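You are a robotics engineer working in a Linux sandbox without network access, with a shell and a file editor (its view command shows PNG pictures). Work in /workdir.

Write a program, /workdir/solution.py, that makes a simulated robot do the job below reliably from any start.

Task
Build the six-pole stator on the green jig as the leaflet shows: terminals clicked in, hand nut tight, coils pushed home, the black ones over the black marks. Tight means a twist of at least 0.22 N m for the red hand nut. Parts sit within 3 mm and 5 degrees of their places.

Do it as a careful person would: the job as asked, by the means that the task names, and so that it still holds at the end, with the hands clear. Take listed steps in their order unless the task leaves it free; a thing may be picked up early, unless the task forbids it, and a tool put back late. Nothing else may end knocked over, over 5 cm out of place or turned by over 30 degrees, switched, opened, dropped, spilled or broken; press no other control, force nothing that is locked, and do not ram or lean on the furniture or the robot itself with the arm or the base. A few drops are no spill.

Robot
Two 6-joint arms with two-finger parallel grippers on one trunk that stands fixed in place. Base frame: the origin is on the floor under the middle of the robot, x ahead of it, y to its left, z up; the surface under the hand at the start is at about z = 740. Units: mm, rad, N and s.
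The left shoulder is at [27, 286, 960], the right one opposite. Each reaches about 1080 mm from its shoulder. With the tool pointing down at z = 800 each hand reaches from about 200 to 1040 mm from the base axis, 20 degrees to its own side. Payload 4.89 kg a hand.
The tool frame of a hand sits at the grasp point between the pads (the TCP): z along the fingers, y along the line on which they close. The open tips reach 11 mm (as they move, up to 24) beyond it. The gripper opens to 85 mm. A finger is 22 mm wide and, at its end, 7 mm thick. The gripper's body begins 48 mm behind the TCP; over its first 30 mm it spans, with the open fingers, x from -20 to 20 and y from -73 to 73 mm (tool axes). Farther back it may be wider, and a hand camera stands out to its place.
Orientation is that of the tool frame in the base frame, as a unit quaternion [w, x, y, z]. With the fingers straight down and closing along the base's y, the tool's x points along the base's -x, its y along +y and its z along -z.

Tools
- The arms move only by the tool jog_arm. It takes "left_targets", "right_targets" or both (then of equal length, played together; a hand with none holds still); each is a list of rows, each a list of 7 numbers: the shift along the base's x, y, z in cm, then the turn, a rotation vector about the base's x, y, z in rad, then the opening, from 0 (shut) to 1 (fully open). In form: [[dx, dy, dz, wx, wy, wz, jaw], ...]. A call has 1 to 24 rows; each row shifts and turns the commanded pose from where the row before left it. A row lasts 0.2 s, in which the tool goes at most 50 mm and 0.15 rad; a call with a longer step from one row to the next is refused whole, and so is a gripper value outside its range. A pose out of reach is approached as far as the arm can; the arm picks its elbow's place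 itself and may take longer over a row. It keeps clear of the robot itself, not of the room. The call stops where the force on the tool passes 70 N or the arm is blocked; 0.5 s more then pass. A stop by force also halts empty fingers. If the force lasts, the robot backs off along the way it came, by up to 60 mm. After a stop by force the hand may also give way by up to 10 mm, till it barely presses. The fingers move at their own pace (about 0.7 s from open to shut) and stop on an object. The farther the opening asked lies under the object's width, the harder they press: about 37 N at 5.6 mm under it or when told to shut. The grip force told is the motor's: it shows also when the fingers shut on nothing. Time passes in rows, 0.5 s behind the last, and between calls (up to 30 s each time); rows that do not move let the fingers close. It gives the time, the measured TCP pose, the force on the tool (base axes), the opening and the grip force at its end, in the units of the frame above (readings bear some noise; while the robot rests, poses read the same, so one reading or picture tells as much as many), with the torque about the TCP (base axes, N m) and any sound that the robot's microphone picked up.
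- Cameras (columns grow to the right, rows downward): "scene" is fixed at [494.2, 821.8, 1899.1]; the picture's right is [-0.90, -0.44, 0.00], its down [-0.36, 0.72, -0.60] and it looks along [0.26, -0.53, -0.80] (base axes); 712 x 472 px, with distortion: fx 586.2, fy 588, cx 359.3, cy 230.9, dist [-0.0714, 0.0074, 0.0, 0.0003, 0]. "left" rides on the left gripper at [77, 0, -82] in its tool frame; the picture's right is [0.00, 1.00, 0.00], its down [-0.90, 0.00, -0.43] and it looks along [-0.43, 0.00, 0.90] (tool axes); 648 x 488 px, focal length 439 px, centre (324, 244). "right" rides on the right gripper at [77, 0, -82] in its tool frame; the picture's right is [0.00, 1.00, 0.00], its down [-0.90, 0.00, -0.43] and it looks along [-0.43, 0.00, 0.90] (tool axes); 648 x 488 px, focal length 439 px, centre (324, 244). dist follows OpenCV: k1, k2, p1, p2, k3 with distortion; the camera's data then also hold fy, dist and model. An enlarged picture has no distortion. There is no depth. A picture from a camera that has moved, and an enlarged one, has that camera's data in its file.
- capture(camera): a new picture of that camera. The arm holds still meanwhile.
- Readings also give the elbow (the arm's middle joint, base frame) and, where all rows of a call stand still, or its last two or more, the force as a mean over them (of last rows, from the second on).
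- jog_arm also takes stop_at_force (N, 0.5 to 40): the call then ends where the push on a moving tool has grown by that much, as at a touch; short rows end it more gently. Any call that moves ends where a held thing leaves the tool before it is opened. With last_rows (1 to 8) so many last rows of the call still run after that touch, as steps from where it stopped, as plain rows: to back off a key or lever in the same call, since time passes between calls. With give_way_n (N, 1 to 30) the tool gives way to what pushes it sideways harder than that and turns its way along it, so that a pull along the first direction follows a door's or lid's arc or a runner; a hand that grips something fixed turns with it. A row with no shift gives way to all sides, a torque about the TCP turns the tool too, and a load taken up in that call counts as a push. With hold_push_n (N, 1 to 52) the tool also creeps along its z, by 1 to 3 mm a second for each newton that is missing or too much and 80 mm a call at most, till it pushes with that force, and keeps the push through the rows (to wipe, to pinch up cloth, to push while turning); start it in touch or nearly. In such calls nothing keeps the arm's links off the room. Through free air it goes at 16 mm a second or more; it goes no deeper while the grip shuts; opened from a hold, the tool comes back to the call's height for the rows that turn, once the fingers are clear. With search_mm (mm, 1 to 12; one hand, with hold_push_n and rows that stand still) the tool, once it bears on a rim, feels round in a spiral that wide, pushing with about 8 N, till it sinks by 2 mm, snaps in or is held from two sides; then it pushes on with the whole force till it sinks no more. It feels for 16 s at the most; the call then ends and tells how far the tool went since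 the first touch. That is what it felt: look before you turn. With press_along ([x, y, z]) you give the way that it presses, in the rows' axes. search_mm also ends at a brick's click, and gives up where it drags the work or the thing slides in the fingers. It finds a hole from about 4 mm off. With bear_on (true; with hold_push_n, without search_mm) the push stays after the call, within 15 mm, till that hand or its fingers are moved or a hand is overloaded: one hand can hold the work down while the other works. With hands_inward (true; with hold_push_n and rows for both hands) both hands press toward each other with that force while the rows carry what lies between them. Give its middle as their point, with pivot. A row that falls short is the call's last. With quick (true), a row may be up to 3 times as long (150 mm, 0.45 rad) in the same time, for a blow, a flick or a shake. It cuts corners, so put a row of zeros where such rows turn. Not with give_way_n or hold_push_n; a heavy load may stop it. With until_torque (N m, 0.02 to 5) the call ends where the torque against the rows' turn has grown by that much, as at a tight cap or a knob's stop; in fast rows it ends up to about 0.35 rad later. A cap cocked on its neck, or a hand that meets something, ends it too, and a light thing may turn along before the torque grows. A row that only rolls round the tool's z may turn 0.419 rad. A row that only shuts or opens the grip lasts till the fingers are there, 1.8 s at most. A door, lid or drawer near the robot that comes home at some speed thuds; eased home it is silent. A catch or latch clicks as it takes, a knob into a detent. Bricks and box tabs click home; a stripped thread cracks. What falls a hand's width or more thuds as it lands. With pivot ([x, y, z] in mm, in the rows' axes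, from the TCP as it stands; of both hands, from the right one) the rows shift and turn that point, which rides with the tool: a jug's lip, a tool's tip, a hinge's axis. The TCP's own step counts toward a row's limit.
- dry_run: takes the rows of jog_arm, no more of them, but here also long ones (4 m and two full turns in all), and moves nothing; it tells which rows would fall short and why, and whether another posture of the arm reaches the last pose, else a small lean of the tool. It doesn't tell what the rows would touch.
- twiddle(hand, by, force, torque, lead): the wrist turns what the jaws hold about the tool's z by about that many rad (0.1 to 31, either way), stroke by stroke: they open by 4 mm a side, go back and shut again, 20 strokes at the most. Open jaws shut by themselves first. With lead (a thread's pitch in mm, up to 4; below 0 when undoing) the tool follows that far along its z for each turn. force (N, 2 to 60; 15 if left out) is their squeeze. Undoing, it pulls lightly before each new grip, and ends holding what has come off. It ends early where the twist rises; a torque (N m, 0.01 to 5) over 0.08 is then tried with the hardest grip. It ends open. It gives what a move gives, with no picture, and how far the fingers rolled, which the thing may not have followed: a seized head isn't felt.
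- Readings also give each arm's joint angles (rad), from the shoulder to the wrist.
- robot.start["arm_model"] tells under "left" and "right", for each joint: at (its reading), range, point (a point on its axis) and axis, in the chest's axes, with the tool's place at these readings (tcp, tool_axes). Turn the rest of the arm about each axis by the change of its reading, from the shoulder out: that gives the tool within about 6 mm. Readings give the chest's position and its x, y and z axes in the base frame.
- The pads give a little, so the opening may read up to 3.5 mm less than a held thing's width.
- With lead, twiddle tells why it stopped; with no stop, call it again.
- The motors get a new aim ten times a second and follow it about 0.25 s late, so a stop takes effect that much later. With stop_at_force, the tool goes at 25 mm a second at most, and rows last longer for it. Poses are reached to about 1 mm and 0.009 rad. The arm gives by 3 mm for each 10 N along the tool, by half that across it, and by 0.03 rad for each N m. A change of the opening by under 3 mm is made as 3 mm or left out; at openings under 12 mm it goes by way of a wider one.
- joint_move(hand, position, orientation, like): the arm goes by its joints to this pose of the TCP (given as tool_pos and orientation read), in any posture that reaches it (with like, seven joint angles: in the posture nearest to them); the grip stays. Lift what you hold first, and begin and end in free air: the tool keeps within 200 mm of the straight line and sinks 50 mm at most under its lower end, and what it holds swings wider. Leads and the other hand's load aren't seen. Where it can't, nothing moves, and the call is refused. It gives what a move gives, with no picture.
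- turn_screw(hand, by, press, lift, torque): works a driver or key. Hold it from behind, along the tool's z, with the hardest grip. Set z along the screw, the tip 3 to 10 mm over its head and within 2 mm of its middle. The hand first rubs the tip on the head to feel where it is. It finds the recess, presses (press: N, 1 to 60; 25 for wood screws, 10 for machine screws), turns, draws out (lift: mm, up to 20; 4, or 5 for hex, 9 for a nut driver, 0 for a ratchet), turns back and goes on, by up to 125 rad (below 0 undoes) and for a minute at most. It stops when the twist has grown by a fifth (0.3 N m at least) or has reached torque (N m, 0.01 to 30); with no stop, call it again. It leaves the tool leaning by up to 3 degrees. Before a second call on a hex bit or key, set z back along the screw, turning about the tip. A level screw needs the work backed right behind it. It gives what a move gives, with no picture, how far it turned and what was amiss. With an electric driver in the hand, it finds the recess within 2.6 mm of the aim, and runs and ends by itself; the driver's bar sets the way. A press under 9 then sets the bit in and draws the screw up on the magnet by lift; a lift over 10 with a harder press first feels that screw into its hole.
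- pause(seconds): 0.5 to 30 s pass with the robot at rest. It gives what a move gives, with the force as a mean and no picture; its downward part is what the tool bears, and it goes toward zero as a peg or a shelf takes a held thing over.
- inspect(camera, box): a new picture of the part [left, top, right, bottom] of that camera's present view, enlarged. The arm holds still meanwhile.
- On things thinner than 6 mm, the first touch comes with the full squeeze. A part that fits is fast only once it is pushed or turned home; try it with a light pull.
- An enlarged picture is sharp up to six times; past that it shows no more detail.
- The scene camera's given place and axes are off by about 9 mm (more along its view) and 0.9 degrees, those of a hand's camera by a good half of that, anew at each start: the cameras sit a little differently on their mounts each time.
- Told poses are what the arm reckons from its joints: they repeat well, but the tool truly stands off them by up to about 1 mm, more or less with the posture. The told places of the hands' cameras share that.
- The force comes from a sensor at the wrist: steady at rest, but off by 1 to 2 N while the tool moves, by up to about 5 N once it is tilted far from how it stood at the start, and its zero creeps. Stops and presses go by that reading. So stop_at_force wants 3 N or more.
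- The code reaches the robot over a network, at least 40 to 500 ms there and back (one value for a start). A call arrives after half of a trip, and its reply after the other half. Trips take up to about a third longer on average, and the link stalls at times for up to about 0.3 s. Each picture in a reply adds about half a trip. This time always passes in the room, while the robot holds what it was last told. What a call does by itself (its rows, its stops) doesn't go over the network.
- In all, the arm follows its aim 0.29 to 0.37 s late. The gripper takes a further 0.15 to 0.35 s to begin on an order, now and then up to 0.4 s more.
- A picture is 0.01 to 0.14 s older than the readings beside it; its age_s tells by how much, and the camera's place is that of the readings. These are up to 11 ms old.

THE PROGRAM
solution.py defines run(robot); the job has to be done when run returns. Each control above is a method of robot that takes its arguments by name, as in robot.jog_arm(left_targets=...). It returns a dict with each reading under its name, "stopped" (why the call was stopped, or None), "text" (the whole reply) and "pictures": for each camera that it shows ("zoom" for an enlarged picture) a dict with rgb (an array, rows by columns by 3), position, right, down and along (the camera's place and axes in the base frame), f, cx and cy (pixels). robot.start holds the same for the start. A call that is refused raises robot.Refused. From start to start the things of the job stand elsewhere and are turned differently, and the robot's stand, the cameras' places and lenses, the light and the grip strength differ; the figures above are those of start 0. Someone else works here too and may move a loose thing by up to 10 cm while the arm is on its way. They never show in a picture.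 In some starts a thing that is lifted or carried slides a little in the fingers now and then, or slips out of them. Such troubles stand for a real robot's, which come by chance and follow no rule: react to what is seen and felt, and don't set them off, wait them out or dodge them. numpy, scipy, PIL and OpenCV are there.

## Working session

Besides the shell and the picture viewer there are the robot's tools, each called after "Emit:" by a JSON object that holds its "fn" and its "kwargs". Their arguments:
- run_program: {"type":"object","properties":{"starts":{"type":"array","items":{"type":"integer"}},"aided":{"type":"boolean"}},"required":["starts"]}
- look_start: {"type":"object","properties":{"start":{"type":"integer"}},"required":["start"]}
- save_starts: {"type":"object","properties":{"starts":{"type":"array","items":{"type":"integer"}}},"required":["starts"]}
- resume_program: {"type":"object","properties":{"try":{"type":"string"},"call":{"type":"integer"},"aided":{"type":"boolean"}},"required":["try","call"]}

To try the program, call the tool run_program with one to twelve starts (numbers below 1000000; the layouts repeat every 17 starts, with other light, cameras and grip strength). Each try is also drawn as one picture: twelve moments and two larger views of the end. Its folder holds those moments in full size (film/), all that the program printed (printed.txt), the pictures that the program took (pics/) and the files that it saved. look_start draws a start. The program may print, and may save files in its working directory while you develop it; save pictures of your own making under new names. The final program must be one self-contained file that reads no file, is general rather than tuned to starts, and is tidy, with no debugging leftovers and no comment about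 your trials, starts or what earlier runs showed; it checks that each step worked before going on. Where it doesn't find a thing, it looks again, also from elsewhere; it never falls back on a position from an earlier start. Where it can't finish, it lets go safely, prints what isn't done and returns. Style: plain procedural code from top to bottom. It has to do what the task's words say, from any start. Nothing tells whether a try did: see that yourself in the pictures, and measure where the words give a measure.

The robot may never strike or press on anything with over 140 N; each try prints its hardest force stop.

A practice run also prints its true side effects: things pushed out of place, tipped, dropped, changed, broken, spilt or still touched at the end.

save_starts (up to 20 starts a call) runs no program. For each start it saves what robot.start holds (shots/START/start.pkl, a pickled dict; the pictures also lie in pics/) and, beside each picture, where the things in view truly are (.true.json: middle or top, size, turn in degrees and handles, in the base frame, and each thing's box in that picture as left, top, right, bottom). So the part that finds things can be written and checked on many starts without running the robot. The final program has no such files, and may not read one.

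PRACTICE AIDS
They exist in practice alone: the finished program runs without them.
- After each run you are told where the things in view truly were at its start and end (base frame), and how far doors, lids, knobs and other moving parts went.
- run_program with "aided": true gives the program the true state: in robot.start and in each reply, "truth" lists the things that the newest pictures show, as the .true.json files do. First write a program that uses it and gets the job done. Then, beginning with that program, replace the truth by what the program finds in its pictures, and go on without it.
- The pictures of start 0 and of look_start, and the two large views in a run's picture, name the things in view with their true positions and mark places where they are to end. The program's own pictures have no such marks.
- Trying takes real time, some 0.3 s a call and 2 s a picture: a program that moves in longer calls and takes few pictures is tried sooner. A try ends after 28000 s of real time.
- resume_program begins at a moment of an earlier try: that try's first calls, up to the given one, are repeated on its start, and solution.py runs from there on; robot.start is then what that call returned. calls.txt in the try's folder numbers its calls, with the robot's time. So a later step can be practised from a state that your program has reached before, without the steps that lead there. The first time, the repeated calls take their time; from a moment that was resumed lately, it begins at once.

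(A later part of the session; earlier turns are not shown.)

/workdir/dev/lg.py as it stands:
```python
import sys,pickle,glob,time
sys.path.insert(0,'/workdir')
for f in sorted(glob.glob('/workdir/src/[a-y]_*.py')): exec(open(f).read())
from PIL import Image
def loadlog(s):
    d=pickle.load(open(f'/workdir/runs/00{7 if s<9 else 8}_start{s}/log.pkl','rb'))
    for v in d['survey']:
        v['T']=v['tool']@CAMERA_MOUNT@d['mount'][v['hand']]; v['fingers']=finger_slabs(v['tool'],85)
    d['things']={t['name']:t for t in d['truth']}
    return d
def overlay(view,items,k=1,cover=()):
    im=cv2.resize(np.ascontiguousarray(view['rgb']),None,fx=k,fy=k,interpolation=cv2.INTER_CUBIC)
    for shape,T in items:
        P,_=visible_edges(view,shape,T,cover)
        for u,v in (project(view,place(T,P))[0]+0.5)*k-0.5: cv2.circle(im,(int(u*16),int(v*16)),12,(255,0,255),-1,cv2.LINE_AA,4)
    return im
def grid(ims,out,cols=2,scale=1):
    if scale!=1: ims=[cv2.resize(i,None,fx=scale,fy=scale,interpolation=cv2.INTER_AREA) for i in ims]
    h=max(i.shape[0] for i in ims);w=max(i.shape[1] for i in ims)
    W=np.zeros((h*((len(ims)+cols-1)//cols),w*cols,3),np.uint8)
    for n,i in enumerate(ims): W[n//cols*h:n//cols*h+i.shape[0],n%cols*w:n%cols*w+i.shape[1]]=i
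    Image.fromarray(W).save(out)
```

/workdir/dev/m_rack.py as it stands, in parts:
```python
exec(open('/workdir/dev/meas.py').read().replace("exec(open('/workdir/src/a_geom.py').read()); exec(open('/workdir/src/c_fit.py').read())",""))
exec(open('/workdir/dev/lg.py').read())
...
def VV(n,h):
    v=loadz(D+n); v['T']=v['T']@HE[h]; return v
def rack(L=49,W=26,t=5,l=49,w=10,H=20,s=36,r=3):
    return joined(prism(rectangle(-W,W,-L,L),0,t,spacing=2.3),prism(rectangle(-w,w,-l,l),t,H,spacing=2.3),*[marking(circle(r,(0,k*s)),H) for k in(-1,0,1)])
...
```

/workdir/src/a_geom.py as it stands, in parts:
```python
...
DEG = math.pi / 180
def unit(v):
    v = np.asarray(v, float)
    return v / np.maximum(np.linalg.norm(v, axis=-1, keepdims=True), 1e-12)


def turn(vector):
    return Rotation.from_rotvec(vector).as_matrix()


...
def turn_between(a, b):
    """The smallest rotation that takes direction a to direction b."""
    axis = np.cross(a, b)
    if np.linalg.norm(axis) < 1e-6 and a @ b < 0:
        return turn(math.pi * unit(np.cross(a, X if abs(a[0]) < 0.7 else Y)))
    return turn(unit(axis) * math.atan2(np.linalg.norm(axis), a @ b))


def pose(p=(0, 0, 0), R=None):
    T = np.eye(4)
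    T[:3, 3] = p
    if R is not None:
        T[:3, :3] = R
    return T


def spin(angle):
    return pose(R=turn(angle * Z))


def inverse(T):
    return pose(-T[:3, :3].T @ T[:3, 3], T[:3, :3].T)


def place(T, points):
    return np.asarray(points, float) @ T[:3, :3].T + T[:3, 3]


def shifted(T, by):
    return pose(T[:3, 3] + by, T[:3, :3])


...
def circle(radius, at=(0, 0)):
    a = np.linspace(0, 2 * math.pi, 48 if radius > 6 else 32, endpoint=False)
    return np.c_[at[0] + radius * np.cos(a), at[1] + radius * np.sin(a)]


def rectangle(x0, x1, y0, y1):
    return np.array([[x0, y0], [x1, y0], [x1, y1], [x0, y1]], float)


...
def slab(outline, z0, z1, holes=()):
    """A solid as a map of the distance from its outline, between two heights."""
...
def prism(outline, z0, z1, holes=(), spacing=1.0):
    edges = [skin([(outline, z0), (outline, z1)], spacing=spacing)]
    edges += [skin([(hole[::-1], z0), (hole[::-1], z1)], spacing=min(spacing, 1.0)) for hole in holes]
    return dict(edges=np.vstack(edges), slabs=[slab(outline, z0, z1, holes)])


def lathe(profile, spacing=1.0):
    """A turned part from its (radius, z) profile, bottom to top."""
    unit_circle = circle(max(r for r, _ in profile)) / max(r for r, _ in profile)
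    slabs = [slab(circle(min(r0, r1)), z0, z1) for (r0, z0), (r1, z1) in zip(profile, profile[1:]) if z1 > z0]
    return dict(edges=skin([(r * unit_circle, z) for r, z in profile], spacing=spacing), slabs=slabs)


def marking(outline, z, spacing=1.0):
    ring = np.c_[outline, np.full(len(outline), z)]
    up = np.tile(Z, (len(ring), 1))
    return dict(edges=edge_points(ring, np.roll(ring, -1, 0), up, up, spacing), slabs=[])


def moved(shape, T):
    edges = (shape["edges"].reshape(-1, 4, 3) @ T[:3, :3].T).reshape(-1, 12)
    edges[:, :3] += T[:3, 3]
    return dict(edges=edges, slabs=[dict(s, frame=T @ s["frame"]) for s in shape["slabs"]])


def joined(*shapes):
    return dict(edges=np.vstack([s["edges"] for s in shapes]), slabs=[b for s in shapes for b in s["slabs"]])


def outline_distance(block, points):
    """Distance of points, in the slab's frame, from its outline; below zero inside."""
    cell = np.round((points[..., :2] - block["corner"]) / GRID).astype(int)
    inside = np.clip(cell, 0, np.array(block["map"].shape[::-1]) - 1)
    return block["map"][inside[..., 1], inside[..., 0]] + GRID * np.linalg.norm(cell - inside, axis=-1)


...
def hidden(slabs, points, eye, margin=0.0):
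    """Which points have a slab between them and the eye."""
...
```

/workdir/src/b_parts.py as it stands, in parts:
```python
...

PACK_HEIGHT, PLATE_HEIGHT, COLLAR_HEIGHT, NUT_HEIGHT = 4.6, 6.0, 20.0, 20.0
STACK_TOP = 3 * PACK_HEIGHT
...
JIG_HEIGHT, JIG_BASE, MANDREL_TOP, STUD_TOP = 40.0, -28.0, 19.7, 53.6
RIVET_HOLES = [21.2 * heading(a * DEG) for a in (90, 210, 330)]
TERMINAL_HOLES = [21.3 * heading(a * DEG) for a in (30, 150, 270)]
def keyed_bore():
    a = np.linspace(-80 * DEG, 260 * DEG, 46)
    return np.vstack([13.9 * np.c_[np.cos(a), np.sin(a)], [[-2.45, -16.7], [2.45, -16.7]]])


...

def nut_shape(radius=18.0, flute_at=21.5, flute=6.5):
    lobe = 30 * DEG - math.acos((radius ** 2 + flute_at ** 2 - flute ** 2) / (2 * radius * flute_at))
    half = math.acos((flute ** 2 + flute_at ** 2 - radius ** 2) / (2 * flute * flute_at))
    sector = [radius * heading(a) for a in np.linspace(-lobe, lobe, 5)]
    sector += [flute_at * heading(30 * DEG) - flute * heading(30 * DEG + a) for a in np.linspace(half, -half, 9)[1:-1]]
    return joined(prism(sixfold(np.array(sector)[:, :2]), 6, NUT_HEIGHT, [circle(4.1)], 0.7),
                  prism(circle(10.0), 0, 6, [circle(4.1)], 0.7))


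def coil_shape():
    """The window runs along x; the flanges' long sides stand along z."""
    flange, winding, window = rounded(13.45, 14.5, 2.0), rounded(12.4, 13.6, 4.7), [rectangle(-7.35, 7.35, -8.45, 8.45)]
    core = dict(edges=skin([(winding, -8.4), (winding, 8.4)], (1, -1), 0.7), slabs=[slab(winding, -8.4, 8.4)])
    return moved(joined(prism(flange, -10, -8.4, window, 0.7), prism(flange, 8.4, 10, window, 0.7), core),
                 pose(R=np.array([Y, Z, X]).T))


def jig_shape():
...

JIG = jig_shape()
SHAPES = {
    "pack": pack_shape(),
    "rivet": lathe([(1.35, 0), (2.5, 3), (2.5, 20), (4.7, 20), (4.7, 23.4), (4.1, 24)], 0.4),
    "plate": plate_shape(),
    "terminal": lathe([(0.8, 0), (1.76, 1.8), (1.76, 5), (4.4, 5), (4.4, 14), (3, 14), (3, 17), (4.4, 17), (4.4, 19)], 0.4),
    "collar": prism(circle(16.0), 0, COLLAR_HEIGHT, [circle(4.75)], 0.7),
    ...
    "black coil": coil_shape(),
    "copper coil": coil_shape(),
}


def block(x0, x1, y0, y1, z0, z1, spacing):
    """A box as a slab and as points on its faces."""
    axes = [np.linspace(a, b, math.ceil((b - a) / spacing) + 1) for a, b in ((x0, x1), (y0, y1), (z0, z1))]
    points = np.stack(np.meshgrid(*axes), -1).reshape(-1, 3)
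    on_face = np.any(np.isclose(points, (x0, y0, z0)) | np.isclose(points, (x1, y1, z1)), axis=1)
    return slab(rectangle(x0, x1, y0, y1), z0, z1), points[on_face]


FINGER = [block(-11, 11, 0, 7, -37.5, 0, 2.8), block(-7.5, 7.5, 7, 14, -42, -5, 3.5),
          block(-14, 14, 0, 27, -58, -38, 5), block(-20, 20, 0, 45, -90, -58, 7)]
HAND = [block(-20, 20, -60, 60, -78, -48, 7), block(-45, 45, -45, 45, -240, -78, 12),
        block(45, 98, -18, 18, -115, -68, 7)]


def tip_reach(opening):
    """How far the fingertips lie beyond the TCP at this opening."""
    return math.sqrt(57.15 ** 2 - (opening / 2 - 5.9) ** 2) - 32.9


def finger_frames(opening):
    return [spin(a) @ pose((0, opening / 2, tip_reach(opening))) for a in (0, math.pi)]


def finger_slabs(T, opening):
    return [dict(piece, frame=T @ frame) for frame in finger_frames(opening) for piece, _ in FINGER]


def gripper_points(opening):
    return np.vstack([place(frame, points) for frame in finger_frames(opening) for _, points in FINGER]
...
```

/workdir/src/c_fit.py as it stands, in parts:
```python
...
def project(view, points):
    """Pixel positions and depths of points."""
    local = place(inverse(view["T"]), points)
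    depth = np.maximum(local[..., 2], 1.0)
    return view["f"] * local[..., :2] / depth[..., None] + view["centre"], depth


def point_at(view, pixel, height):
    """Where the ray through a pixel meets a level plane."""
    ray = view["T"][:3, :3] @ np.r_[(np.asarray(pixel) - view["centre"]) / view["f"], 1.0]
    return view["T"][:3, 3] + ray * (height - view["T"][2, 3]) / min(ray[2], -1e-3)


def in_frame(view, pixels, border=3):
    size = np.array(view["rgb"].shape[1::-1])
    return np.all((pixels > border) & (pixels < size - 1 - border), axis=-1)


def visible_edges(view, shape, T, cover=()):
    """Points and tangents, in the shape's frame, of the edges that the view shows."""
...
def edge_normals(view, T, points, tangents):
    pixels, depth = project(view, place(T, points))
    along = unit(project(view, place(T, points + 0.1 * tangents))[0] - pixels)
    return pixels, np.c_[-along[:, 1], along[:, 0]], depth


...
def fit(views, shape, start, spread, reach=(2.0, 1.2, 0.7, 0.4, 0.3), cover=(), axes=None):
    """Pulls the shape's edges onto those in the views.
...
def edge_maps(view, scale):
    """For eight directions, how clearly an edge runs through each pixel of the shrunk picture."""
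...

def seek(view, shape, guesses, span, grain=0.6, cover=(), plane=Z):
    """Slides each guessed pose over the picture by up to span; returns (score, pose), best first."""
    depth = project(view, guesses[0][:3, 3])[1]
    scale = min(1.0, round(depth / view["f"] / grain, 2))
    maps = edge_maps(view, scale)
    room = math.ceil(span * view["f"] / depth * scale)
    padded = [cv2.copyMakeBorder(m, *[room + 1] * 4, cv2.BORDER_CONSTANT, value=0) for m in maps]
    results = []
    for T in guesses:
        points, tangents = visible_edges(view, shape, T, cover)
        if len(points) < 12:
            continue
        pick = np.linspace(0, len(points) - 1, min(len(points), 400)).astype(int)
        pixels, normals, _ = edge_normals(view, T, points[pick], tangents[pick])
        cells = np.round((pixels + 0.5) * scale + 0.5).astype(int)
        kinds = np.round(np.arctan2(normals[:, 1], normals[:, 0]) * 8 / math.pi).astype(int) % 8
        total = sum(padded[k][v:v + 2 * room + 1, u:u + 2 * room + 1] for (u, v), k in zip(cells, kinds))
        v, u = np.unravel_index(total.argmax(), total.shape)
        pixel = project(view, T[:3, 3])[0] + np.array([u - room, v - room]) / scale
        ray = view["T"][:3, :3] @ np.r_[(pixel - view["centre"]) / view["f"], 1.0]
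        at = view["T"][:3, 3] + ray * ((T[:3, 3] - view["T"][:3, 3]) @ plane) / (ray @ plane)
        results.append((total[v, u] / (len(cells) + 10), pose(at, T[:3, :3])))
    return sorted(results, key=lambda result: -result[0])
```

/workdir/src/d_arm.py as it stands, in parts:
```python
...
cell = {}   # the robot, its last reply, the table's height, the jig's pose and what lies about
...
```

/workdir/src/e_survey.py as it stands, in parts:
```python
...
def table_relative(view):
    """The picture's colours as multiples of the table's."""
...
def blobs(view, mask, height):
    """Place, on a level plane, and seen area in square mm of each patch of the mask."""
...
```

View /tmp/a.png

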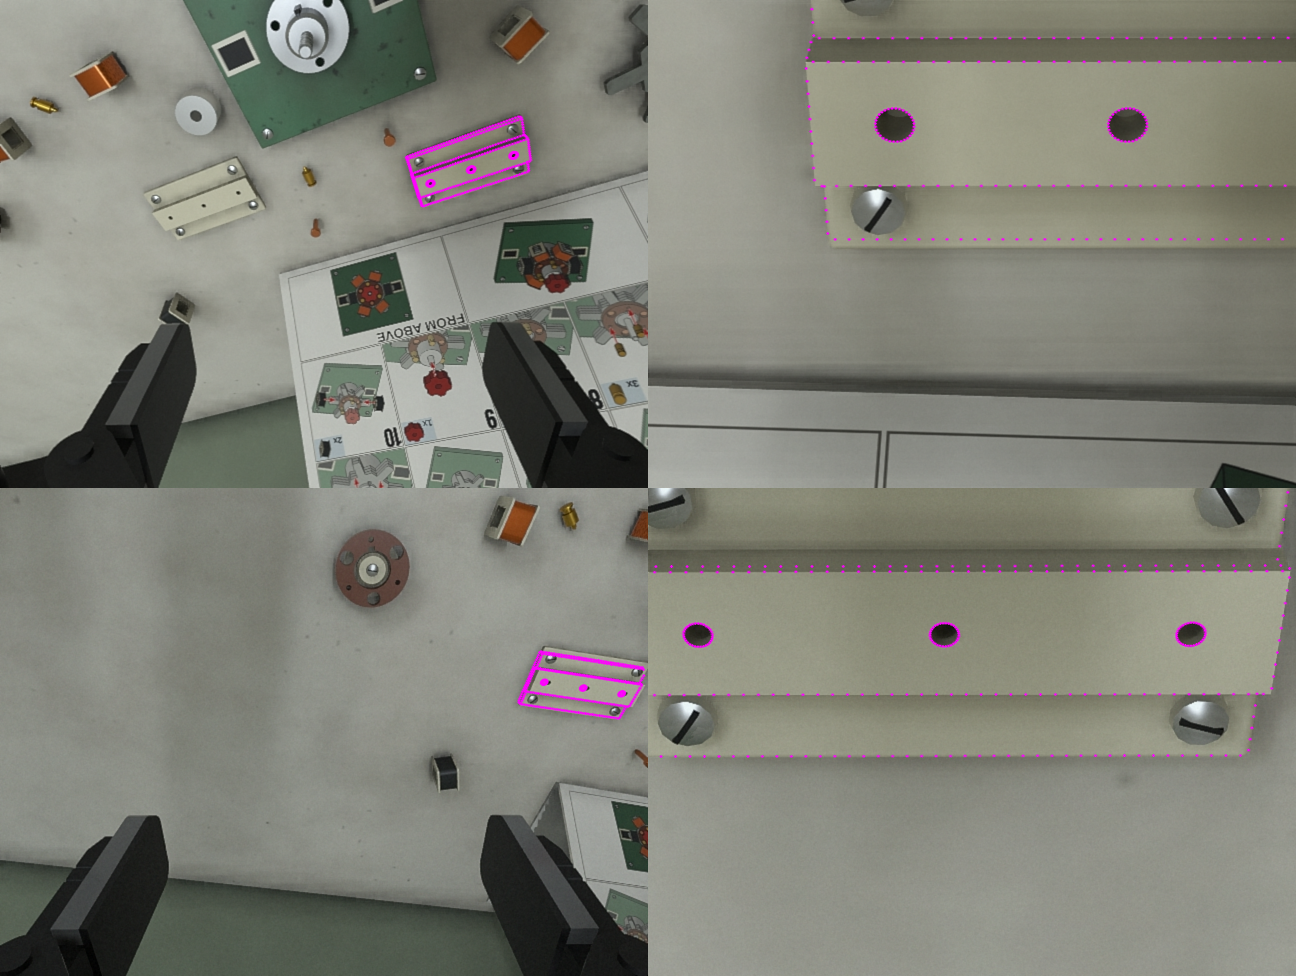

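```bash
cd /workdir && cat >> dev/m_rack.py <<'E'
print('---'); ims=[]
for at,vs,r in(((981.1,185.8,740.7),[V[2],V[3],VV('rack','left')],3),((928,-50,740.4),[V[3],V[4],V[8],VV('rack2','right')],2.1)):
    res=[]
    for H in (9,10,11,12,13,14):
      for t in(2,3,4,5):
        for W in(26,27,28):
            sh=rack(H=H,r=r,t=t,W=W,w=11); T=seek(vs[-1],sh,[pose(at)],4,.3)[0][1]
            T,s=fit(vs[-1:],sh,T,(5,5,.1,.001,.001,.01),(1,.5)); res.append((round(s,2),H,t,W,T))
    res.sort(key=lambda r:-r[0]); print([r[:4] for r in res[:6]])
    ims.append(overlay(vs[-1],[(rack(H=res[0][1],r=r,t=res[0][2],W=res[0][3],w=11),res[0][4])]))
grid(ims,'/tmp/a.png',2)
E
python3 dev/m_rack.py | sed -n '/---/,$p'
```

```text
---
[(np.float64(0.97), 13, 5, 28), (np.float64(0.96), 12, 4, 28), (np.float64(0.84), 12, 4, 26), (np.float64(0.84), 14, 3, 28), (np.float64(0.83), 12, 4, 27), (np.float64(0.83), 13, 2, 28)]
[(np.float64(0.96), 11, 5, 28), (np.float64(0.86), 10, 4, 28), (np.float64(0.83), 11, 5, 26), (np.float64(0.83), 11, 5, 27), (np.float64(0.83), 12, 4, 28), (np.float64(0.82), 11, 4, 26)]
```

```bash
cd /workdir && cat > dev/col.py <<'E'
exec(open('/workdir/dev/lg.py').read())
import collections
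rows=collections.defaultdict(list)
for s in range(17):
    d=loadlog(s); things={}
    for t in d['truth']: things[(t['name'],tuple(t['centre']))]=t
    d['all']=list(things.values())
    print(s,len(things),dict(collections.Counter(t['name'] for t in d['all'])) if len(things)!=18 else '')
    per=collections.defaultdict(list)
    for t in d['all']:
        p=np.array(t['centre']); p[2]=t['foot_top_z'][1]
        for v in d['survey']:
            px,dep=project(v,p[None]+[0.7,0.3,0.5])
            if not in_frame(v,px,25)[0] or dep[0]>560 or hidden(v['fingers'],p[None],v['T'][:3,3],8)[0]: continue
            u,w=np.round(px[0]).astype(int); r=int(22*v['f']/dep[0]) if 'pack' not in t['name'] else int(40*v['f']/dep[0])
            rel=table_relative(v); crop=cv2.getRectSubPix(rel,(2*r,2*r),(float(u),float(w)))
            per[t['name']].append(cv2.resize(np.clip(crop*170,0,255).astype(np.uint8),(56,56),interpolation=cv2.INTER_CUBIC))
    for n,L in per.items(): rows[n]+=[L[0],L[-1]]
ims=[]
for n,L in sorted(rows.items()): ims+=(L+[np.zeros((56,56,3),np.uint8)]*34)[:34]
grid(ims,'/tmp/a.png',34)
E
python3 dev/col.py
```

```text
0 18 
1 16 {'lamination pack': 3, 'copper rivet': 3, 'copper coil': 4, 'black coil': 2, 'terminal plate': 1, 'clamp collar': 1, 'brass terminal': 2}
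2 16 {'lamination pack': 3, 'copper rivet': 3, 'copper coil': 4, 'black coil': 2, 'terminal plate': 1, 'clamp collar': 1, 'brass terminal': 2}
3 16 {'lamination pack': 3, 'copper rivet': 3, 'copper coil': 4, 'black coil': 2, 'terminal plate': 1, 'clamp collar': 1, 'brass terminal': 2}
4 16 {'lamination pack': 3, 'copper rivet': 3, 'copper coil': 4, 'black coil': 2, 'terminal plate': 1, 'clamp collar': 1, 'brass terminal': 2}
5 16 {'lamination pack': 3, 'copper rivet': 3, 'copper coil': 4, 'black coil': 2, 'terminal plate': 1, 'clamp collar': 1, 'brass terminal': 2}
6 16 {'lamination pack': 3, 'copper rivet': 3, 'copper coil': 4, 'black coil': 2, 'terminal plate': 1, 'clamp collar': 1, 'brass terminal': 2}
7 16 {'lamination pack': 3, 'copper rivet': 3, 'copper coil': 4, 'black coil': 2, 'terminal plate': 1, 'clamp collar': 1, 'brass terminal': 2}
8 16 {'lamination pack': 3, 'copper rivet': 3, 'copper coil': 4, 'black coil': 2, 'terminal plate': 1, 'clamp collar': 1, 'brass terminal': 2}
9 16 {'lamination pack': 3, 'copper rivet': 3, 'copper coil': 4, 'black coil': 2, 'terminal plate': 1, 'clamp collar': 1, 'brass terminal': 2}
10 16 {'lamination pack': 3, 'copper rivet': 3, 'copper coil': 4, 'black coil': 2, 'terminal plate': 1, 'clamp collar': 1, 'brass terminal': 2}
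11 16 {'lamination pack': 3, 'copper rivet': 3, 'copper coil': 4, 'black coil': 2, 'terminal plate': 1, 'clamp collar': 1, 'brass terminal': 2}
12 18 
13 17 {'lamination pack': 3, 'copper rivet': 3, 'copper coil': 4, 'black coil': 2, 'terminal plate': 1, 'clamp collar': 1, 'brass terminal': 3}
14 17 {'lamination pack': 3, 'copper rivet': 3, 'copper coil': 4, 'black coil': 2, 'terminal plate': 1, 'clamp collar': 1, 'brass terminal': 3}
15 17 {'lamination pack': 3, 'copper rivet': 3, 'copper coil': 4, 'black coil': 2, 'terminal plate': 1, 'clamp collar': 1, 'brass terminal': 3}
16 16 {'lamination pack': 3, 'copper rivet': 3, 'copper coil': 4, 'black coil': 2, 'terminal plate': 1, 'clamp collar': 1, 'brass terminal': 2}
```

View /tmp/a.png

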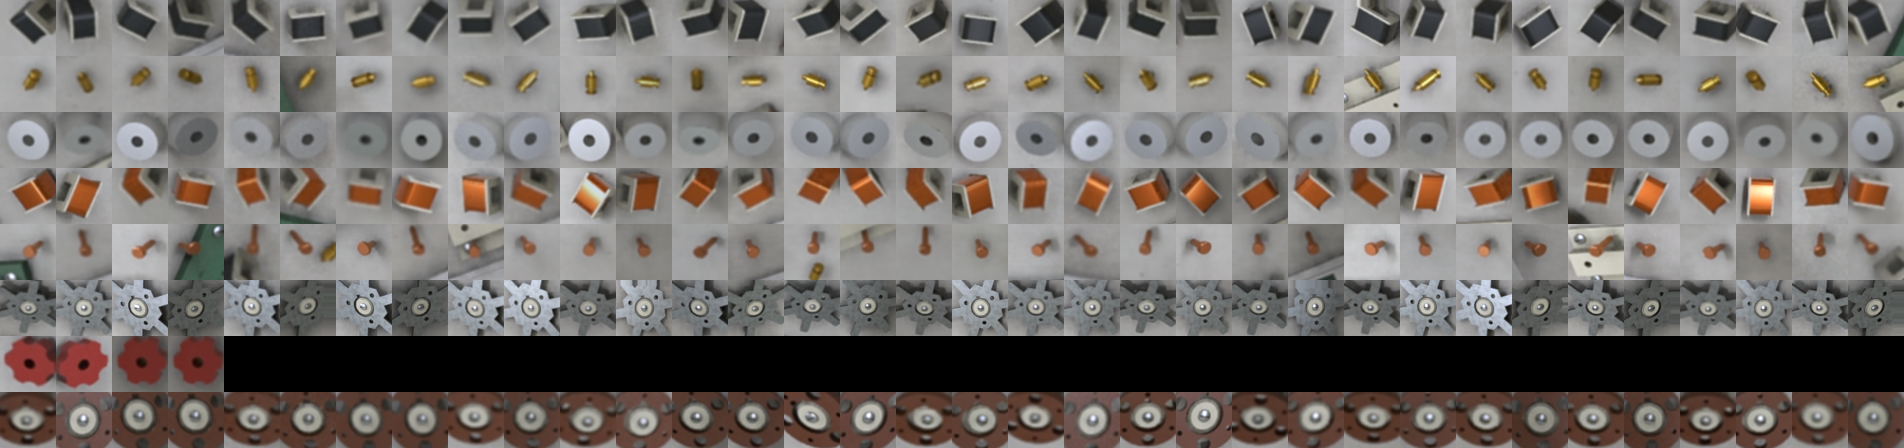

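```bash
cd /workdir && python3 - <<'E'
import re
p='src/b_parts.py'; s=open(p).read()
s=s.replace("4.6, 6.0, 20.0, 20.0","4.6, 6.0, 20.0, 21.0")
s=s.replace("def nut_shape(radius=18.0, flute_at=21.5, flute=6.5):","def nut_shape(radius=18.5, flute_at=21.4, flute=6.4):")
s=s.replace("""[:, :2]), 6, NUT_HEIGHT, [circle(4.1)], 0.7),
                  prism(circle(10.0), 0, 6, [circle(4.1)], 0.7))""","""[:, :2]), 7, NUT_HEIGHT, [circle(4.35)], 0.7),
                  prism(circle(10.0), 0, 7, [circle(3.6)], 0.7))""")
s=s.replace('''JIG = jig_shape()
''','''def leaflet_shape():
    """The origin lies on the table under the middle of the leaflet's foot; it leans toward x."""
    prints = [rectangle(86.5, 155.5, 10, 78.5), np.array([[-15.5, 11], [8.5, 65], [-59.5, 84], [-87.5, 29.5]])]
    sheet = joined(*[marking(outline, 0, 3.0) for outline in prints + [rectangle(-210, 210, 0, 297)]])
    sheet["slabs"] = [slab(rectangle(-210, 210, 0, 297), -150, -0.5)]
    return moved(sheet, pose((0, 0, 5), np.array([-Y, (0.5, 0, 0.866), (-0.866, 0, 0.5)]).T))


def rack_shape():
    screws = [dict(edges=np.zeros((0, 12)), slabs=[slab(circle(5, (x, y)), 5, 7.5)]) for x in (-20, 20) for y in (-41, 41)]
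    return joined(prism(rectangle(-28, 28, -49, 49), 0, 5), prism(rectangle(-11, 11, -49, 49), 5, 12.5), *screws,
                  *[marking(circle(2.6, (0, y)), 12.5) for y in (-36, 0, 36)])


JIG, LEAFLET, RACK = jig_shape(), leaflet_shape(), rack_shape()
PEDESTAL = lathe([(22, 0), (22, PEDESTAL_HEIGHT), (12, PEDESTAL_HEIGHT), (12, 19), (5, 19), (5, 22)])
KEYWAY = marking(keyed_bore()[[-3, -2, -1, 0]], 0, 0.3)
''')
s=s.replace("RIVET_HOLES = [","PEDESTAL_HEIGHT = 14.0\nRIVET_HOLES = [",1)
s=s.replace('''    "copper coil": coil_shape(),
}
''','''    "copper coil": coil_shape(),
}

# How each part can lie: its direction that points up, and the turn after which it looks the same.
COIL_RESTS = [(Z, 180), (Y, 180), (X, 180)]
RESTS = {
    "pack": [(Z, 60)],
    "rivet": [(Z, 0), (unit([1, 0, 0.15]), 360), (-Z, 0)],
    "plate": [(Z, 120)],
    "terminal": [(X, 360), (-Z, 0)],
    "collar": [(Z, 0), (X, 180)],
    "nut": [(Z, 60), (-Z, 60), (Y, 360)],
    "black coil": COIL_RESTS,
    "copper coil": COIL_RESTS,
}


def middle_of(kind, T):
    points = SHAPES[kind]["edges"][:, :3]
    return place(T, (points.min(0) + points.max(0)) / 2)


def size_of(kind):
    """The radius of a ball that holds the part."""
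    return np.linalg.norm(SHAPES[kind]["edges"][:, :3] - middle_of(kind, np.eye(4)), axis=1).max()


def resting(kind, up, yaw=0.0, at=(0, 0, 0)):
    """The pose of a part that lies with this side up, its middle over a point of a level surface."""
    T = spin(yaw) @ pose(R=turn_between(up, Z))
    return shifted(T, at - np.r_[middle_of(kind, T)[:2], place(T, SHAPES[kind]["edges"][:, :3])[:, 2].min()])
''')
open(p,'w').write(s)

p='src/c_fit.py'; s=open(p).read()
old=s[s.index("def seek("):]
new='''def seek(view, shape, guesses, span, grain=0.6, cover=(), plane=Z, peaks=1):
    """Slides each guessed pose over the picture by up to span; returns (score, pose), best first."""
    depth = project(view, guesses[0][:3, 3])[1]
    scale = min(1.0, round(depth / view["f"] / grain, 2))
    room = math.ceil(span * view["f"] / depth * scale)
    padded = [cv2.copyMakeBorder(m, *[room + 1] * 4, cv2.BORDER_CONSTANT, value=0) for m in edge_maps(view, scale)]
    results = []
    for T in guesses:
        points, tangents = visible_edges(view, shape, T, cover)
        if len(points) < 12:
            continue
        pick = np.linspace(0, len(points) - 1, min(len(points), 300)).astype(int)
        pixels, normals, _ = edge_normals(view, T, points[pick], tangents[pick])
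        cells = np.round((pixels + 0.5) * scale + 0.5).astype(int)
        kinds = np.round(np.arctan2(normals[:, 1], normals[:, 0]) * 8 / math.pi).astype(int) % 8
        total = np.zeros((2 * room + 1, 2 * room + 1), np.float32)
        for (u, v), k in zip(cells, kinds):
            total += padded[k][v:v + 2 * room + 1, u:u + 2 * room + 1]
        for _ in range(peaks):
            v, u = np.unravel_index(total.argmax(), total.shape)
            pixel = project(view, T[:3, 3])[0] + np.array([u - room, v - room]) / scale
            ray = view["T"][:3, :3] @ np.r_[(pixel - view["centre"]) / view["f"], 1.0]
            at = view["T"][:3, 3] + ray * ((T[:3, 3] - view["T"][:3, 3]) @ plane) / (ray @ plane)
            results.append((total[v, u] / (len(cells) + 10), pose(at, T[:3, :3])))
            cv2.circle(total, (int(u), int(v)), 12, 0, -1)
    return sorted(results, key=lambda result: -result[0])


def sweep(view, shape, guesses, grain, peaks):
    """Like seek, but over the whole view, which it redraws as seen from far above the shape's top."""
    top = place(guesses[0], shape["edges"][:, :3])[:, 2].max()
    middle = point_at(view, view["centre"], top)
    span = min(450.0, 0.9 * np.linalg.norm(middle - view["T"][:3, 3]))
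    steps = np.arange(-span, span, grain)
    points = middle + np.dstack([*np.meshgrid(steps, -steps), np.zeros((len(steps), len(steps)))])
    pixels, depth = project(view, points)
    blurred = cv2.GaussianBlur(view["rgb"], (0, 0), 0.4 * grain * view["f"] / np.median(depth))
    above = dict(rgb=cv2.remap(blurred, pixels.astype(np.float32), None, cv2.INTER_LINEAR, borderMode=cv2.BORDER_REPLICATE),
                 f=1e4 / grain, centre=np.full(2, span / grain), T=pose(middle + 1e4 * Z, turn(math.pi * X)), fingers=[])
    return seek(above, shape, [shifted(T, np.r_[middle[:2], 0]) for T in guesses], span, grain, peaks=peaks)
'''
s=s.replace(old,new)
open(p,'w').write(s)
E
cat > dev/col2.py <<'E'
exec(open('/workdir/dev/lg.py').read())
import collections
rows=collections.defaultdict(list)
for s in range(17):
    d=loadlog(s); things=list({(t['name'],tuple(t['centre'])):t for t in d['truth']}.values())
    for v in d['survey']:
        rel=table_relative(v); r,g,b=rel.transpose(2,0,1)
        n,lab,st,mid=cv2.connectedComponentsWithStats(((r>1.45*b)&(r>g)).astype(np.uint8))
        for i in range(1,n):
            if st[i,4]<8: continue
            p=point_at(v,mid[i],755); dist=np.linalg.norm(p-v['T'][:3,3])
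            if dist>620: continue
            area=st[i,4]*(project(v,p)[1]/v['f'])**2
            t=min(things,key=lambda t:np.linalg.norm(np.array(t['centre'])-p))
            if np.linalg.norm(np.array(t['centre'])-p)>20 or not in_frame(v,mid[i],30): continue
            if hidden(v['fingers'],p[None],v['T'][:3,3],5)[0]: continue
            c=np.median(rel[lab==i],0)
            rows[t['name']].append([area,(c[1]-c[2])/(c[0]-c[2]),c[0]/c[2],c[0]])
np.set_printoptions(precision=2,suppress=True,linewidth=150)
for k,L in rows.items(): print(k,len(L)); print(np.percentile(np.array(L),[0,3,10,50,90,97,100],axis=0).T)
E
python3 dev/col2.py
```

```text
copper rivet 140
[[ 60.77  76.98  82.58 101.94 125.01 134.46 151.94]
 [  0.32   0.33   0.35   0.38   0.43   0.44   0.45]
 [  1.57   1.87   2.     2.15   2.32   2.41   2.61]
 [  0.54   0.56   0.61   0.72   0.92   1.16   1.55]]
brass terminal 108
[[ 82.58 100.69 109.89 126.28 145.93 152.51 159.89]
 [  0.57   0.64   0.65   0.69   0.72   0.74   0.75]
 [  1.73   1.84   1.99   2.38   2.84   2.97   3.26]
 [  0.49   0.54   0.56   0.67   0.8    0.84   0.95]]
copper coil 178
[[  6.59 141.55 338.08 483.57 603.38 651.22 679.01]
 [  0.31   0.34   0.36   0.38   0.41   0.46   0.84]
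 [  1.5    2.16   3.31   4.11   4.77   5.01   5.66]
 [  0.14   0.62   0.67   0.79   1.     1.09   1.65]]
red hand nut 5
[[1020.41 1025.83 1038.47 1068.5  1163.68 1176.92 1182.59]
 [   0.03    0.03    0.03    0.05    0.06    0.06    0.06]
 [   2.65    2.65    2.66    2.81    2.85    2.85    2.85]
 [   0.65    0.67    0.71    0.85    0.87    0.88    0.88]]
terminal plate 38
[[   6.84  112.84 1323.59 1425.79 1536.73 1586.21 1676.68]
 [   0.16    0.17    0.23    0.27    0.29    0.29    0.3 ]
 [   1.46    1.48    1.67    1.84    1.97    2.      2.03]
 [   0.46    0.48    0.49    0.53    0.59    0.64    0.66]]
black coil 4
[[ 7.93  8.    8.15 12.14 19.45 20.61 21.11]
 [ 0.72  0.72  0.72  0.78  0.87  0.87  0.88]
 [ 1.46  1.47  1.48  1.54  1.59  1.59  1.6 ]
 [ 0.13  0.13  0.13  0.15  0.17  0.17  0.17]]
lamination pack 1
[[12.38 12.38 12.38 12.38 12.38 12.38 12.38]
 [ 0.86  0.86  0.86  0.86  0.86  0.86  0.86]
 [ 1.63  1.63  1.63  1.63  1.63  1.63  1.63]
 [ 0.1   0.1   0.1   0.1   0.1   0.1   0.1 ]]
```

```bash
cd /workdir && cat > src/f_find.py <<'E'


# ----------------------------------------------------------------------------
# Finding the fixtures and the loose parts. A part is a dict of kind and pose.
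# ----------------------------------------------------------------------------

def slabs_of(parts):
    return [dict(piece, frame=part["T"] @ piece["frame"]) for part in parts for piece in SHAPES[part["kind"]]["slabs"]]


def add_fixture(shape, T):
    cell["fixtures"] += moved(shape, T)["slabs"]


def ground_under(point):
    """The point of the table, or of a low fixture on it, that lies under this one."""
    tops = [place(piece["frame"], piece["high"])[2] for piece in cell["fixtures"]
            if piece["frame"][2, 2] > 0.99 and outline_distance(piece, place(inverse(piece["frame"]), point)) < 0]
    return np.r_[point[:2], max([cell["table"]] + [top for top in tops if top < cell["table"] + 15])]


def covered(view, slabs, point, margin=1.0):
    """Whether the line of sight through the point, down to the table, meets one of the slabs."""
    end = point_at(view, project(view, point)[0], cell["table"])
    return hidden(slabs, end[None], view["T"][:3, 3], margin)[0]


def find_fixtures(views):
    """Adds the jig, the leaflet and the racks to the things to keep clear of."""
    add_fixture(JIG, cell["jig"])
    level = pose((0, 0, cell["table"]))
    flat = (8, 8, 0.5, 0.001, 0.001, 0.05)
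    best = (0.35, None)
    for view in views:
        red, green, blue = table_relative(view).transpose(2, 0, 1)
        for point, area in blobs(view, (green > 1.35 * red) & (green > 1.1 * blue), cell["table"] + 44):
            if 1200 < area < 5000 and not covered(view, cell["fixtures"], point):
                facing = math.atan2(point[1], point[0])
                guesses = [shifted(level, point * [1, 1, 0]) @ spin(facing + a * DEG) @ pose((-22, -121 * side, 0))
                           for a in range(-36, 37, 4) for side in (-1, 0.33)]
                T = seek(view, LEAFLET, guesses, 30, 2.5)[0][1]
                T, share = fit(views, LEAFLET, T, flat, (8, 5, 3, 2))
                best = max(best, (share, T), key=lambda result: result[0])
    if best[1] is not None:
        add_fixture(LEAFLET, best[1])
    racks = [(score, T, view) for view in views
             for score, T in sweep(view, RACK, [level @ spin(a * DEG) for a in range(0, 180, 10)], 2.5, 2)[:6]]
    for _, T, view in sorted(racks, key=lambda result: -result[0])[:12]:
        if not covered(view, cell["fixtures"], T[:3, 3]):
            T, share = fit(views, RACK, T, flat, (4, 3, 2, 1.2), cell["fixtures"])
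            if share > 0.45:
                add_fixture(RACK, T)


def rest_poses(kind, at, step):
    return [resting(kind, up, a * DEG, at) for up, period in RESTS[kind] for a in np.arange(0, max(period, 1), step)]


def colour_patches(view):
    """For each coloured kind, its pixels and the least and most area that it shows."""
    red, green, blue = table_relative(view).transpose(2, 0, 1)
    hue = (green - blue) / np.maximum(red - blue, 1e-3)
    warm = (red > 1.35 * blue) & (red > 0.2) & (red > green)
    grey = cv2.resize(green, None, fx=0.25, fy=0.25, interpolation=cv2.INTER_AREA)
    around = cv2.resize(cv2.medianBlur(np.clip(100 * grey, 0, 255).astype(np.uint8), 25), green.shape[::-1]) / 100
    copper = warm & (hue > 0.26) & (hue < 0.52)
    return [("plate", warm & (hue > 0.1) & (hue < 0.36) & (red < 2.5 * blue), 600, 2200),
            ("nut", warm & (hue < 0.14), 300, 1600),
            ("copper coil", copper & (red > 2.7 * blue), 70, 900),
            ("black coil", (green < 0.5 * around) & (red < 1.2 * blue) & (green < 1.15 * blue), 130, 1100),
            ("terminal", warm & (hue > 0.52) & (hue < 0.85) & (red > 1.5 * blue), 50, 230),
            ("rivet", copper, 45, 200)]


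def parts_in(view, kinds):
    """The loose parts of these kinds that a whole view shows, roughly placed."""
    found = []
    tall = [piece for piece in cell["fixtures"] if place(piece["frame"], piece["high"])[2] > cell["table"] + 15]

    def weigh(kind, guesses, least):
        cover = tall + slabs_of(found + cell["built"])
        size = size_of(kind)
        fits = [fit([view], SHAPES[kind], T, (3, 3, 1, 0.01, 0.01, 0.1), (size / 10 + 0.5, 1.5, 1.0), cover) for T in guesses]
        T, share = max(fits, key=lambda result: result[1])
        if share > least:
            found.append(dict(kind=kind, T=T, share=share, seen=view))

    def is_free(point, margin=1.0):
        return (np.linalg.norm(point - cell["jig"][:3, 3]) < 600 and in_frame(view, project(view, point)[0], 12)
                and not covered(view, tall + view["fingers"] + slabs_of(found + cell["built"]), point, margin))

    def sweep_for(kind, height, grain, least):
        guesses = [pose((0, 0, cell["table"] + height)) @ spin(a * DEG) for a in np.arange(0, max(RESTS[kind][0][1], 1), 6)]
        results = sweep(view, SHAPES[kind], guesses, grain, 4)
        for score, T in results[:16]:
            if score > 0.07 and is_free(middle_of(kind, T), 15):
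                weigh(kind, [T], least)

    if "pack" in kinds:
        sweep_for("pack", PEDESTAL_HEIGHT, 2.5, 0.55)
    for kind, mask, least, most in colour_patches(view):
        for point, area in blobs(view, mask, cell["table"] + 14):
            if kind in kinds and least < area < most and is_free(point):
                size = size_of(kind)
                at = np.r_[point[:2], cell["table"] + PEDESTAL_HEIGHT] if kind == "plate" else ground_under(point)
                results = seek(view, SHAPES[kind], rest_poses(kind, at, 15), 0.5 * size + 8, max(0.9, size / 16))
                weigh(kind, [T for _, T in results[:3]], 0.5)
    if "collar" in kinds:
        sweep_for("collar", 0, 1.2, 0.45)
    return found


def notice(view, kinds):
    """Enters what the view shows in the list of loose parts."""
    for part in parts_in(view, kinds):
        middle = middle_of(part["kind"], part["T"])
        same = [old for old in cell["parts"] if old["kind"] == part["kind"]
                and np.linalg.norm(middle_of(old["kind"], old["T"]) - middle) < max(10, 0.7 * size_of(old["kind"]))]
        if same:
            same[0].update(part, share=max(part["share"], same[0]["share"]))
        else:
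            cell["parts"].append(part)
E
cat > dev/t_find.py <<'E'
exec(open('/workdir/dev/lg.py').read())
np.set_printoptions(precision=1,suppress=True,linewidth=170)
N={'lamination pack':'pack','copper rivet':'rivet','terminal plate':'plate','clamp collar':'collar','brass terminal':'terminal','red hand nut':'nut'}
ims=[]
for s in map(int,sys.argv[1:]):
    d=loadlog(s); things=list({(t['name'],tuple(t['centre'])):t for t in d['truth']}.values()); V=d['survey']
    cell.update(table=d['Jl'][2,3]-40,jig=d['Jl'],parts=[],fixtures=[],built=[])
    for v in V:
        if v['hand']=='right': v['T']=shifted(v['T'],(d['Jl']-d['Jr'])[:3,3])
    added=[]; 
    def add_fixture(shape,T): added.append((shape,T)); cell['fixtures']+=moved(shape,T)['slabs']
    t0=time.time(); find_fixtures(V); t1=time.time()
    print(s,'fix',[('L' if sh is LEAFLET else 'R',(T[:2,3]-d['Jl'][:2,3]).round().tolist(),round(math.degrees(math.atan2(T[1,0],T[0,0])))) for sh,T in added[1:]],f'{t1-t0:.1f}s')
    log=[]
    for v in V:
        log+=parts_in(v,SHAPES) if 0 else []
        notice(v,SHAPES)
    out=[]; used=set()
    for p in cell['parts']:
        m=middle_of(p['kind'],p['T']); c=[(np.linalg.norm(np.array(t['centre'])-m),i) for i,t in enumerate(things) if N.get(t['name'],t['name'])==p['kind']]
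        if c and min(c)[0]<12:
            used.add(min(c)[1]); tl=math.degrees(math.acos(p['T'][2,2])); t=things[min(c)[1]]
            if min(c)[0]>4 or abs(tl-t['tilt'])>20 or p['share']<0.65: out.append(f"({p['kind']} d{min(c)[0]:.0f} tilt{tl:.0f}/{t['tilt']} s{p['share']:.2f})")
        else: out.append(f"EXTRA {p['kind']} {m} s{p['share']:.2f}")
    out+=[f"MISS {t['name']} {t['centre']}" for i,t in enumerate(things) if i not in used]
    print('   ',f'{time.time()-t1:.1f}s',len(cell['parts']),'; '.join(out))
    ims+=[overlay(V[k],added+[(SHAPES[p['kind']],p['T']) for p in cell['parts']]) for k in(3,4,7)]
grid(ims[:12],'/tmp/a.png',3)
E
python3 dev/t_find.py 0 1 2 3
```

```text
Traceback (most recent call last):
  File "/workdir/dev/t_find.py", line 12, in <module>
    t0=time.time(); find_fixtures(V); t1=time.time()
                    ~~~~~~~~~~~~~^^^
  File "<string>", line 41, in find_fixtures
IndexError: list index out of range
```

```bash
cd /workdir && python3 - <<'E'
p='src/f_find.py'; s=open(p).read()
s=s.replace('''                T = seek(view, LEAFLET, guesses, 30, 2.5)[0][1]
                T, share = fit(views, LEAFLET, T, flat, (8, 5, 3, 2))
                best = max(best, (share, T), key=lambda result: result[0])
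''','''                for _, T in seek(view, LEAFLET, guesses, 30, 2.5)[:1]:
                    T, share = fit(views, LEAFLET, T, flat, (8, 5, 3, 2))
                    best = max(best, (share, T), key=lambda result: result[0])
''')
s=s.replace("T, share = max(fits, key=lambda result: result[1])","T, share = max(fits, key=lambda result: result[1], default=(None, 0))")
open(p,'w').write(s)
E
python3 dev/t_find.py 0 1 2 3
```

```text
0 fix [('R', [105.0, -149.0], 0), ('R', [160.0, 85.0], 0)] 14.3s
    114.1s 46 EXTRA black coil [756.2 320.3 754.6] s0.50; EXTRA black coil [777.1 445.  754.5] s0.51; EXTRA black coil [817.  395.8 751.1] s0.55; EXTRA black coil [784.6 309.9 751.1] s0.57; EXTRA black coil [808.9 469.5 754.8] s0.51; EXTRA collar [885.5 236.1 751.5] s0.62; EXTRA black coil [946.1 384.1 751.2] s0.53; EXTRA rivet [1089.   373.7  744.9] s0.84; EXTRA black coil [815.9 160.3 766.8] s0.62; EXTRA terminal [1256.7  214.5  745.6] s0.83; EXTRA rivet [1077.4   40.4  744.9] s0.82; EXTRA rivet [1119.4  322.9  745.2] s0.63; EXTRA rivet [1120.1  345.4  753.2] s0.79; EXTRA rivet [1153.4  297.1  744.8] s0.71; EXTRA collar [1346.8  270.3  751.2] s0.46; EXTRA nut [1141.8  242.6  758.8] s0.60; EXTRA nut [1273.5   87.9  751.6] s0.57; EXTRA copper coil [1134.2  233.4  754.5] s0.51; EXTRA black coil [818.9  48.9 768.1] s0.55; EXTRA black coil [ 808.5 -167.2  755.4] s0.89; (black coil d3 tilt90/0 s0.89); EXTRA rivet [1116.5  235.8  745.1] s0.69; EXTRA rivet [1053.8   87.   744.9] s0.66; EXTRA rivet [1046.1   46.   744.9] s0.57; EXTRA rivet [1095.8   83.4  745.1] s0.73; EXTRA rivet [1100.8   32.1  744.8] s0.68; EXTRA collar [1151.3   80.7  751.1] s0.47; EXTRA nut [1114.7   32.4  758.9] s0.54; EXTRA terminal [452.7 -64.9 745.6] s0.52
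1 fix [('R', [160.0, 85.0], 0), ('R', [105.0, -151.0], 0)] 13.8s
    126.7s 58 EXTRA black coil [660.4 352.1 751.5] s0.56; EXTRA black coil [755.1 257.4 751.5] s0.54; EXTRA black coil [625.7 218.3 751.5] s0.54; EXTRA rivet [913.3 176.4 753.7] s0.62; EXTRA rivet [942.7 120.3 745.3] s0.79; EXTRA plate [1049.4  170.1  758.6] s0.51; EXTRA black coil [951.2  41.1 751.6] s0.71; EXTRA black coil [1139.8  255.1  754.9] s0.51; EXTRA black coil [1136.6  107.3  755. ] s0.55; EXTRA black coil [1129.1  -22.5  755. ] s0.58; EXTRA black coil [1135.5 -164.1  751.5] s0.60; EXTRA terminal [1048.6   55.7  751.1] s0.75; EXTRA terminal [1086.3   56.   746. ] s0.71; EXTRA terminal [1074.2   22.   746. ] s0.73; EXTRA rivet [924.3 191.3 745.3] s0.69; EXTRA rivet [946.3 146.6 745.3] s0.73; EXTRA rivet [949.2 167.6 745.4] s0.70; EXTRA rivet [988.8 126.7 745.3] s0.72; EXTRA rivet [942.2  22.4 745.4] s0.83; EXTRA rivet [950.3  10.4 753.6] s0.86; EXTRA rivet [ 922.4 -146.1  745.3] s0.75; EXTRA rivet [ 896.6 -146.7  745.4] s0.70; EXTRA rivet [ 938.1 -138.   745.3] s0.91; EXTRA rivet [ 948.  -171.7  745.3] s0.62; EXTRA nut [976.6  24.8 759.3] s0.56; EXTRA black coil [668.1  59.1 768.3] s0.56; EXTRA black coil [671.3 -53.1 763.7] s0.52; EXTRA black coil [965.8  50.6 755.9] s0.57; EXTRA black coil [952.4  -8.4 755.1] s0.61; EXTRA terminal [1109.3   63.7  746.1] s0.83; EXTRA terminal [1133.3   34.5  746.1] s0.83; EXTRA rivet [939.6 179.3 745.2] s0.75; EXTRA rivet [955.3  23.7 745.3] s0.81; EXTRA rivet [ 953.5 -122.7  745.4] s0.80; EXTRA rivet [ 978.5 -180.5  745.3] s0.60; EXTRA collar [1002.1 -153.   751.4] s0.51; (terminal d4 tilt90/90 s0.90); EXTRA terminal [ 578.8 -293.6  745.9] s0.78; EXTRA nut [ 987.4 -259.   751.6] s0.90; EXTRA rivet [959.4 -73.3 745.4] s0.57; EXTRA rivet [ 915.5 -116.4  753.6] s0.61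; EXTRA rivet [ 928.3 -123.5  745.4] s0.60; EXTRA rivet [931.8 -77.2 745.4] s0.67
2 fix [('R', [105.0, -151.0], 0), ('R', [160.0, 85.0], 0)] 13.4s
    111.8s 54 (copper coil d1 tilt90/0 s0.91); EXTRA black coil [842.8 339.  750.4] s0.58; (terminal d6 tilt90/90 s0.78); EXTRA rivet [961.8 141.2 752.3] s0.69; EXTRA black coil [1202.3  -78.4  753.4] s0.52; EXTRA terminal [1119.6    4.   744.6] s0.83; EXTRA terminal [1142.8  -29.8  744.6] s0.79; EXTRA terminal [1156.9    2.6  744.7] s0.79; EXTRA rivet [972.9 154.9 744. ] s0.59; EXTRA rivet [989.5 113.6 752.3] s0.62; EXTRA rivet [999.5 128.6 752.2] s0.77; EXTRA rivet [997.   10.3 744.1] s0.77; EXTRA rivet [992.2 -19.1 744.1] s0.67; EXTRA rivet [1026.9   82.7  744.1] s0.68; EXTRA rivet [988.8 -43.4 744.1] s0.69; EXTRA rivet [ 967.1 -179.5  744.1] s0.77; EXTRA rivet [ 986.  -201.9  752.3] s0.66; EXTRA collar [1199.9   66.9  750.3] s0.56; EXTRA nut [667.7 -50.9 750.7] s0.89; EXTRA nut [1035.1   -6.7  750.8] s0.55; EXTRA black coil [715.8 109.8 767. ] s0.58; EXTRA black coil [720.8  -6.2 762.5] s0.52; EXTRA black coil [1020.7    9.7  753.8] s0.51; EXTRA black coil [999.8 -44.1 753.8] s0.54; EXTRA rivet [1064.7   99.8  744.1] s0.76; EXTRA rivet [1016.9  -32.6  744.2] s0.58; EXTRA rivet [1001.2 -166.2  744.1] s0.72; EXTRA black coil [ 747.7 -205.4  754.7] s0.70; EXTRA terminal [ 629.4 -346.4  744.7] s0.87; EXTRA collar [ 787.  -145.8  750.2] s0.47; EXTRA nut [ 997.6 -158.4  750.8] s0.60; EXTRA rivet [1000.2 -129.   752.4] s0.55; EXTRA nut [1106.2  -30.8  750.9] s0.51; EXTRA black coil [1173.2 -177.8  753.7] s0.54; EXTRA rivet [ 950.2 -161.   752.3] s0.60; EXTRA rivet [ 938.8 -138.2  744. ] s0.68; EXTRA rivet [ 966.5 -148.9  744. ] s0.71; EXTRA rivet [ 982.  -129.1  752.4] s0.70; EXTRA rivet [1008.4   49.9  744. ] s0.59; EXTRA collar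 [1086.4 -187.2  750.2] s0.47
3 fix [('R', [105.0, -151.0], 0), ('R', [160.0, 85.0], 0)] 14.8s
    114.1s 64 EXTRA black coil [659.4 354.3 751.2] s0.50; EXTRA black coil [766.6 221.4 751.3] s0.50; EXTRA black coil [635.4 216.8 755.7] s0.54; EXTRA black coil [787.1 251.5 755.7] s0.62; EXTRA black coil [798.6 268.8 751.2] s0.56; (rivet d5 tilt0/0 s0.96); EXTRA rivet [907.7 169.7 745. ] s0.62; EXTRA rivet [947.3 120.3 745.1] s0.75; EXTRA rivet [949.6 133.4 745. ] s0.82; EXTRA collar [1038.7   85.1  751.2] s0.52; EXTRA plate [1060.   188.6  757.9] s0.51; EXTRA nut [954.5  24.7 758.9] s0.56; EXTRA nut [1069.7 -175.7  758.9] s0.58; EXTRA black coil [958.7  55.3 751.2] s0.66; EXTRA black coil [1144.7   -1.7  754.7] s0.63; EXTRA black coil [1149.3 -155.4  755.8] s0.53; EXTRA terminal [1060.2   73.1  745.7] s0.75; EXTRA terminal [1100.5   74.9  745.6] s0.64; EXTRA terminal [1088.    40.4  745.7] s0.78; EXTRA rivet [918.3 197.8 744.9] s0.60; EXTRA rivet [956.1 181.3 745. ] s0.72; EXTRA rivet [933.3 144.3 745. ] s0.58; EXTRA rivet [986.8 148.2 753.2] s0.67; EXTRA rivet [ 944.5 -130.3  745. ] s0.79; EXTRA rivet [ 946.9 -150.5  744.8] s0.75; EXTRA collar [1070.6  -53.7  751.1] s0.64; EXTRA nut [983.9  41.  759. ] s0.65; EXTRA copper coil [962.5  11.4 751.1] s0.58; EXTRA black coil [657.3  61.2 763.4] s0.64; EXTRA black coil [670.1 -50.  763.2] s0.53; EXTRA black coil [986.7  41.3 755.7] s0.63; EXTRA black coil [936.5 -99.7 755.6] s0.50; EXTRA black coil [ 953.4 -156.4  755.7] s0.52; EXTRA terminal [ 801.4 -360.7  745.6] s0.76; EXTRA terminal [1116.3   67.4  745.6] s0.69; EXTRA rivet [945.1 192.  744.9] s0.78; EXTRA rivet [972.5 181.4 753.2] s0.79; EXTRA rivet [973.7  67.5 745.1] s0.82; EXTRA rivet [993.5   0.3 745. ] s0.74; EXTRA rivet [ 948.1 -125.1  745. ] s0.82; EXTRA rivet [ 966.8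 -146.9  753.4] s0.65; EXTRA rivet [ 964.9 -109.9  744.8] s1.00; EXTRA collar [1014.1 -138.9  751.1] s0.57; EXTRA nut [486.8 -62.6 751.1] s0.92; (terminal d2 tilt90/90 s0.63); EXTRA rivet [959.1 -63.4 744.8] s0.64; EXTRA nut [1125.1   35.8  759.1] s0.63; EXTRA rivet [929.3 -95.  744.9] s0.62; EXTRA rivet [ 942.  -108.1  745. ] s0.66; EXTRA rivet [942.8 -63.7 745.1] s0.67
```

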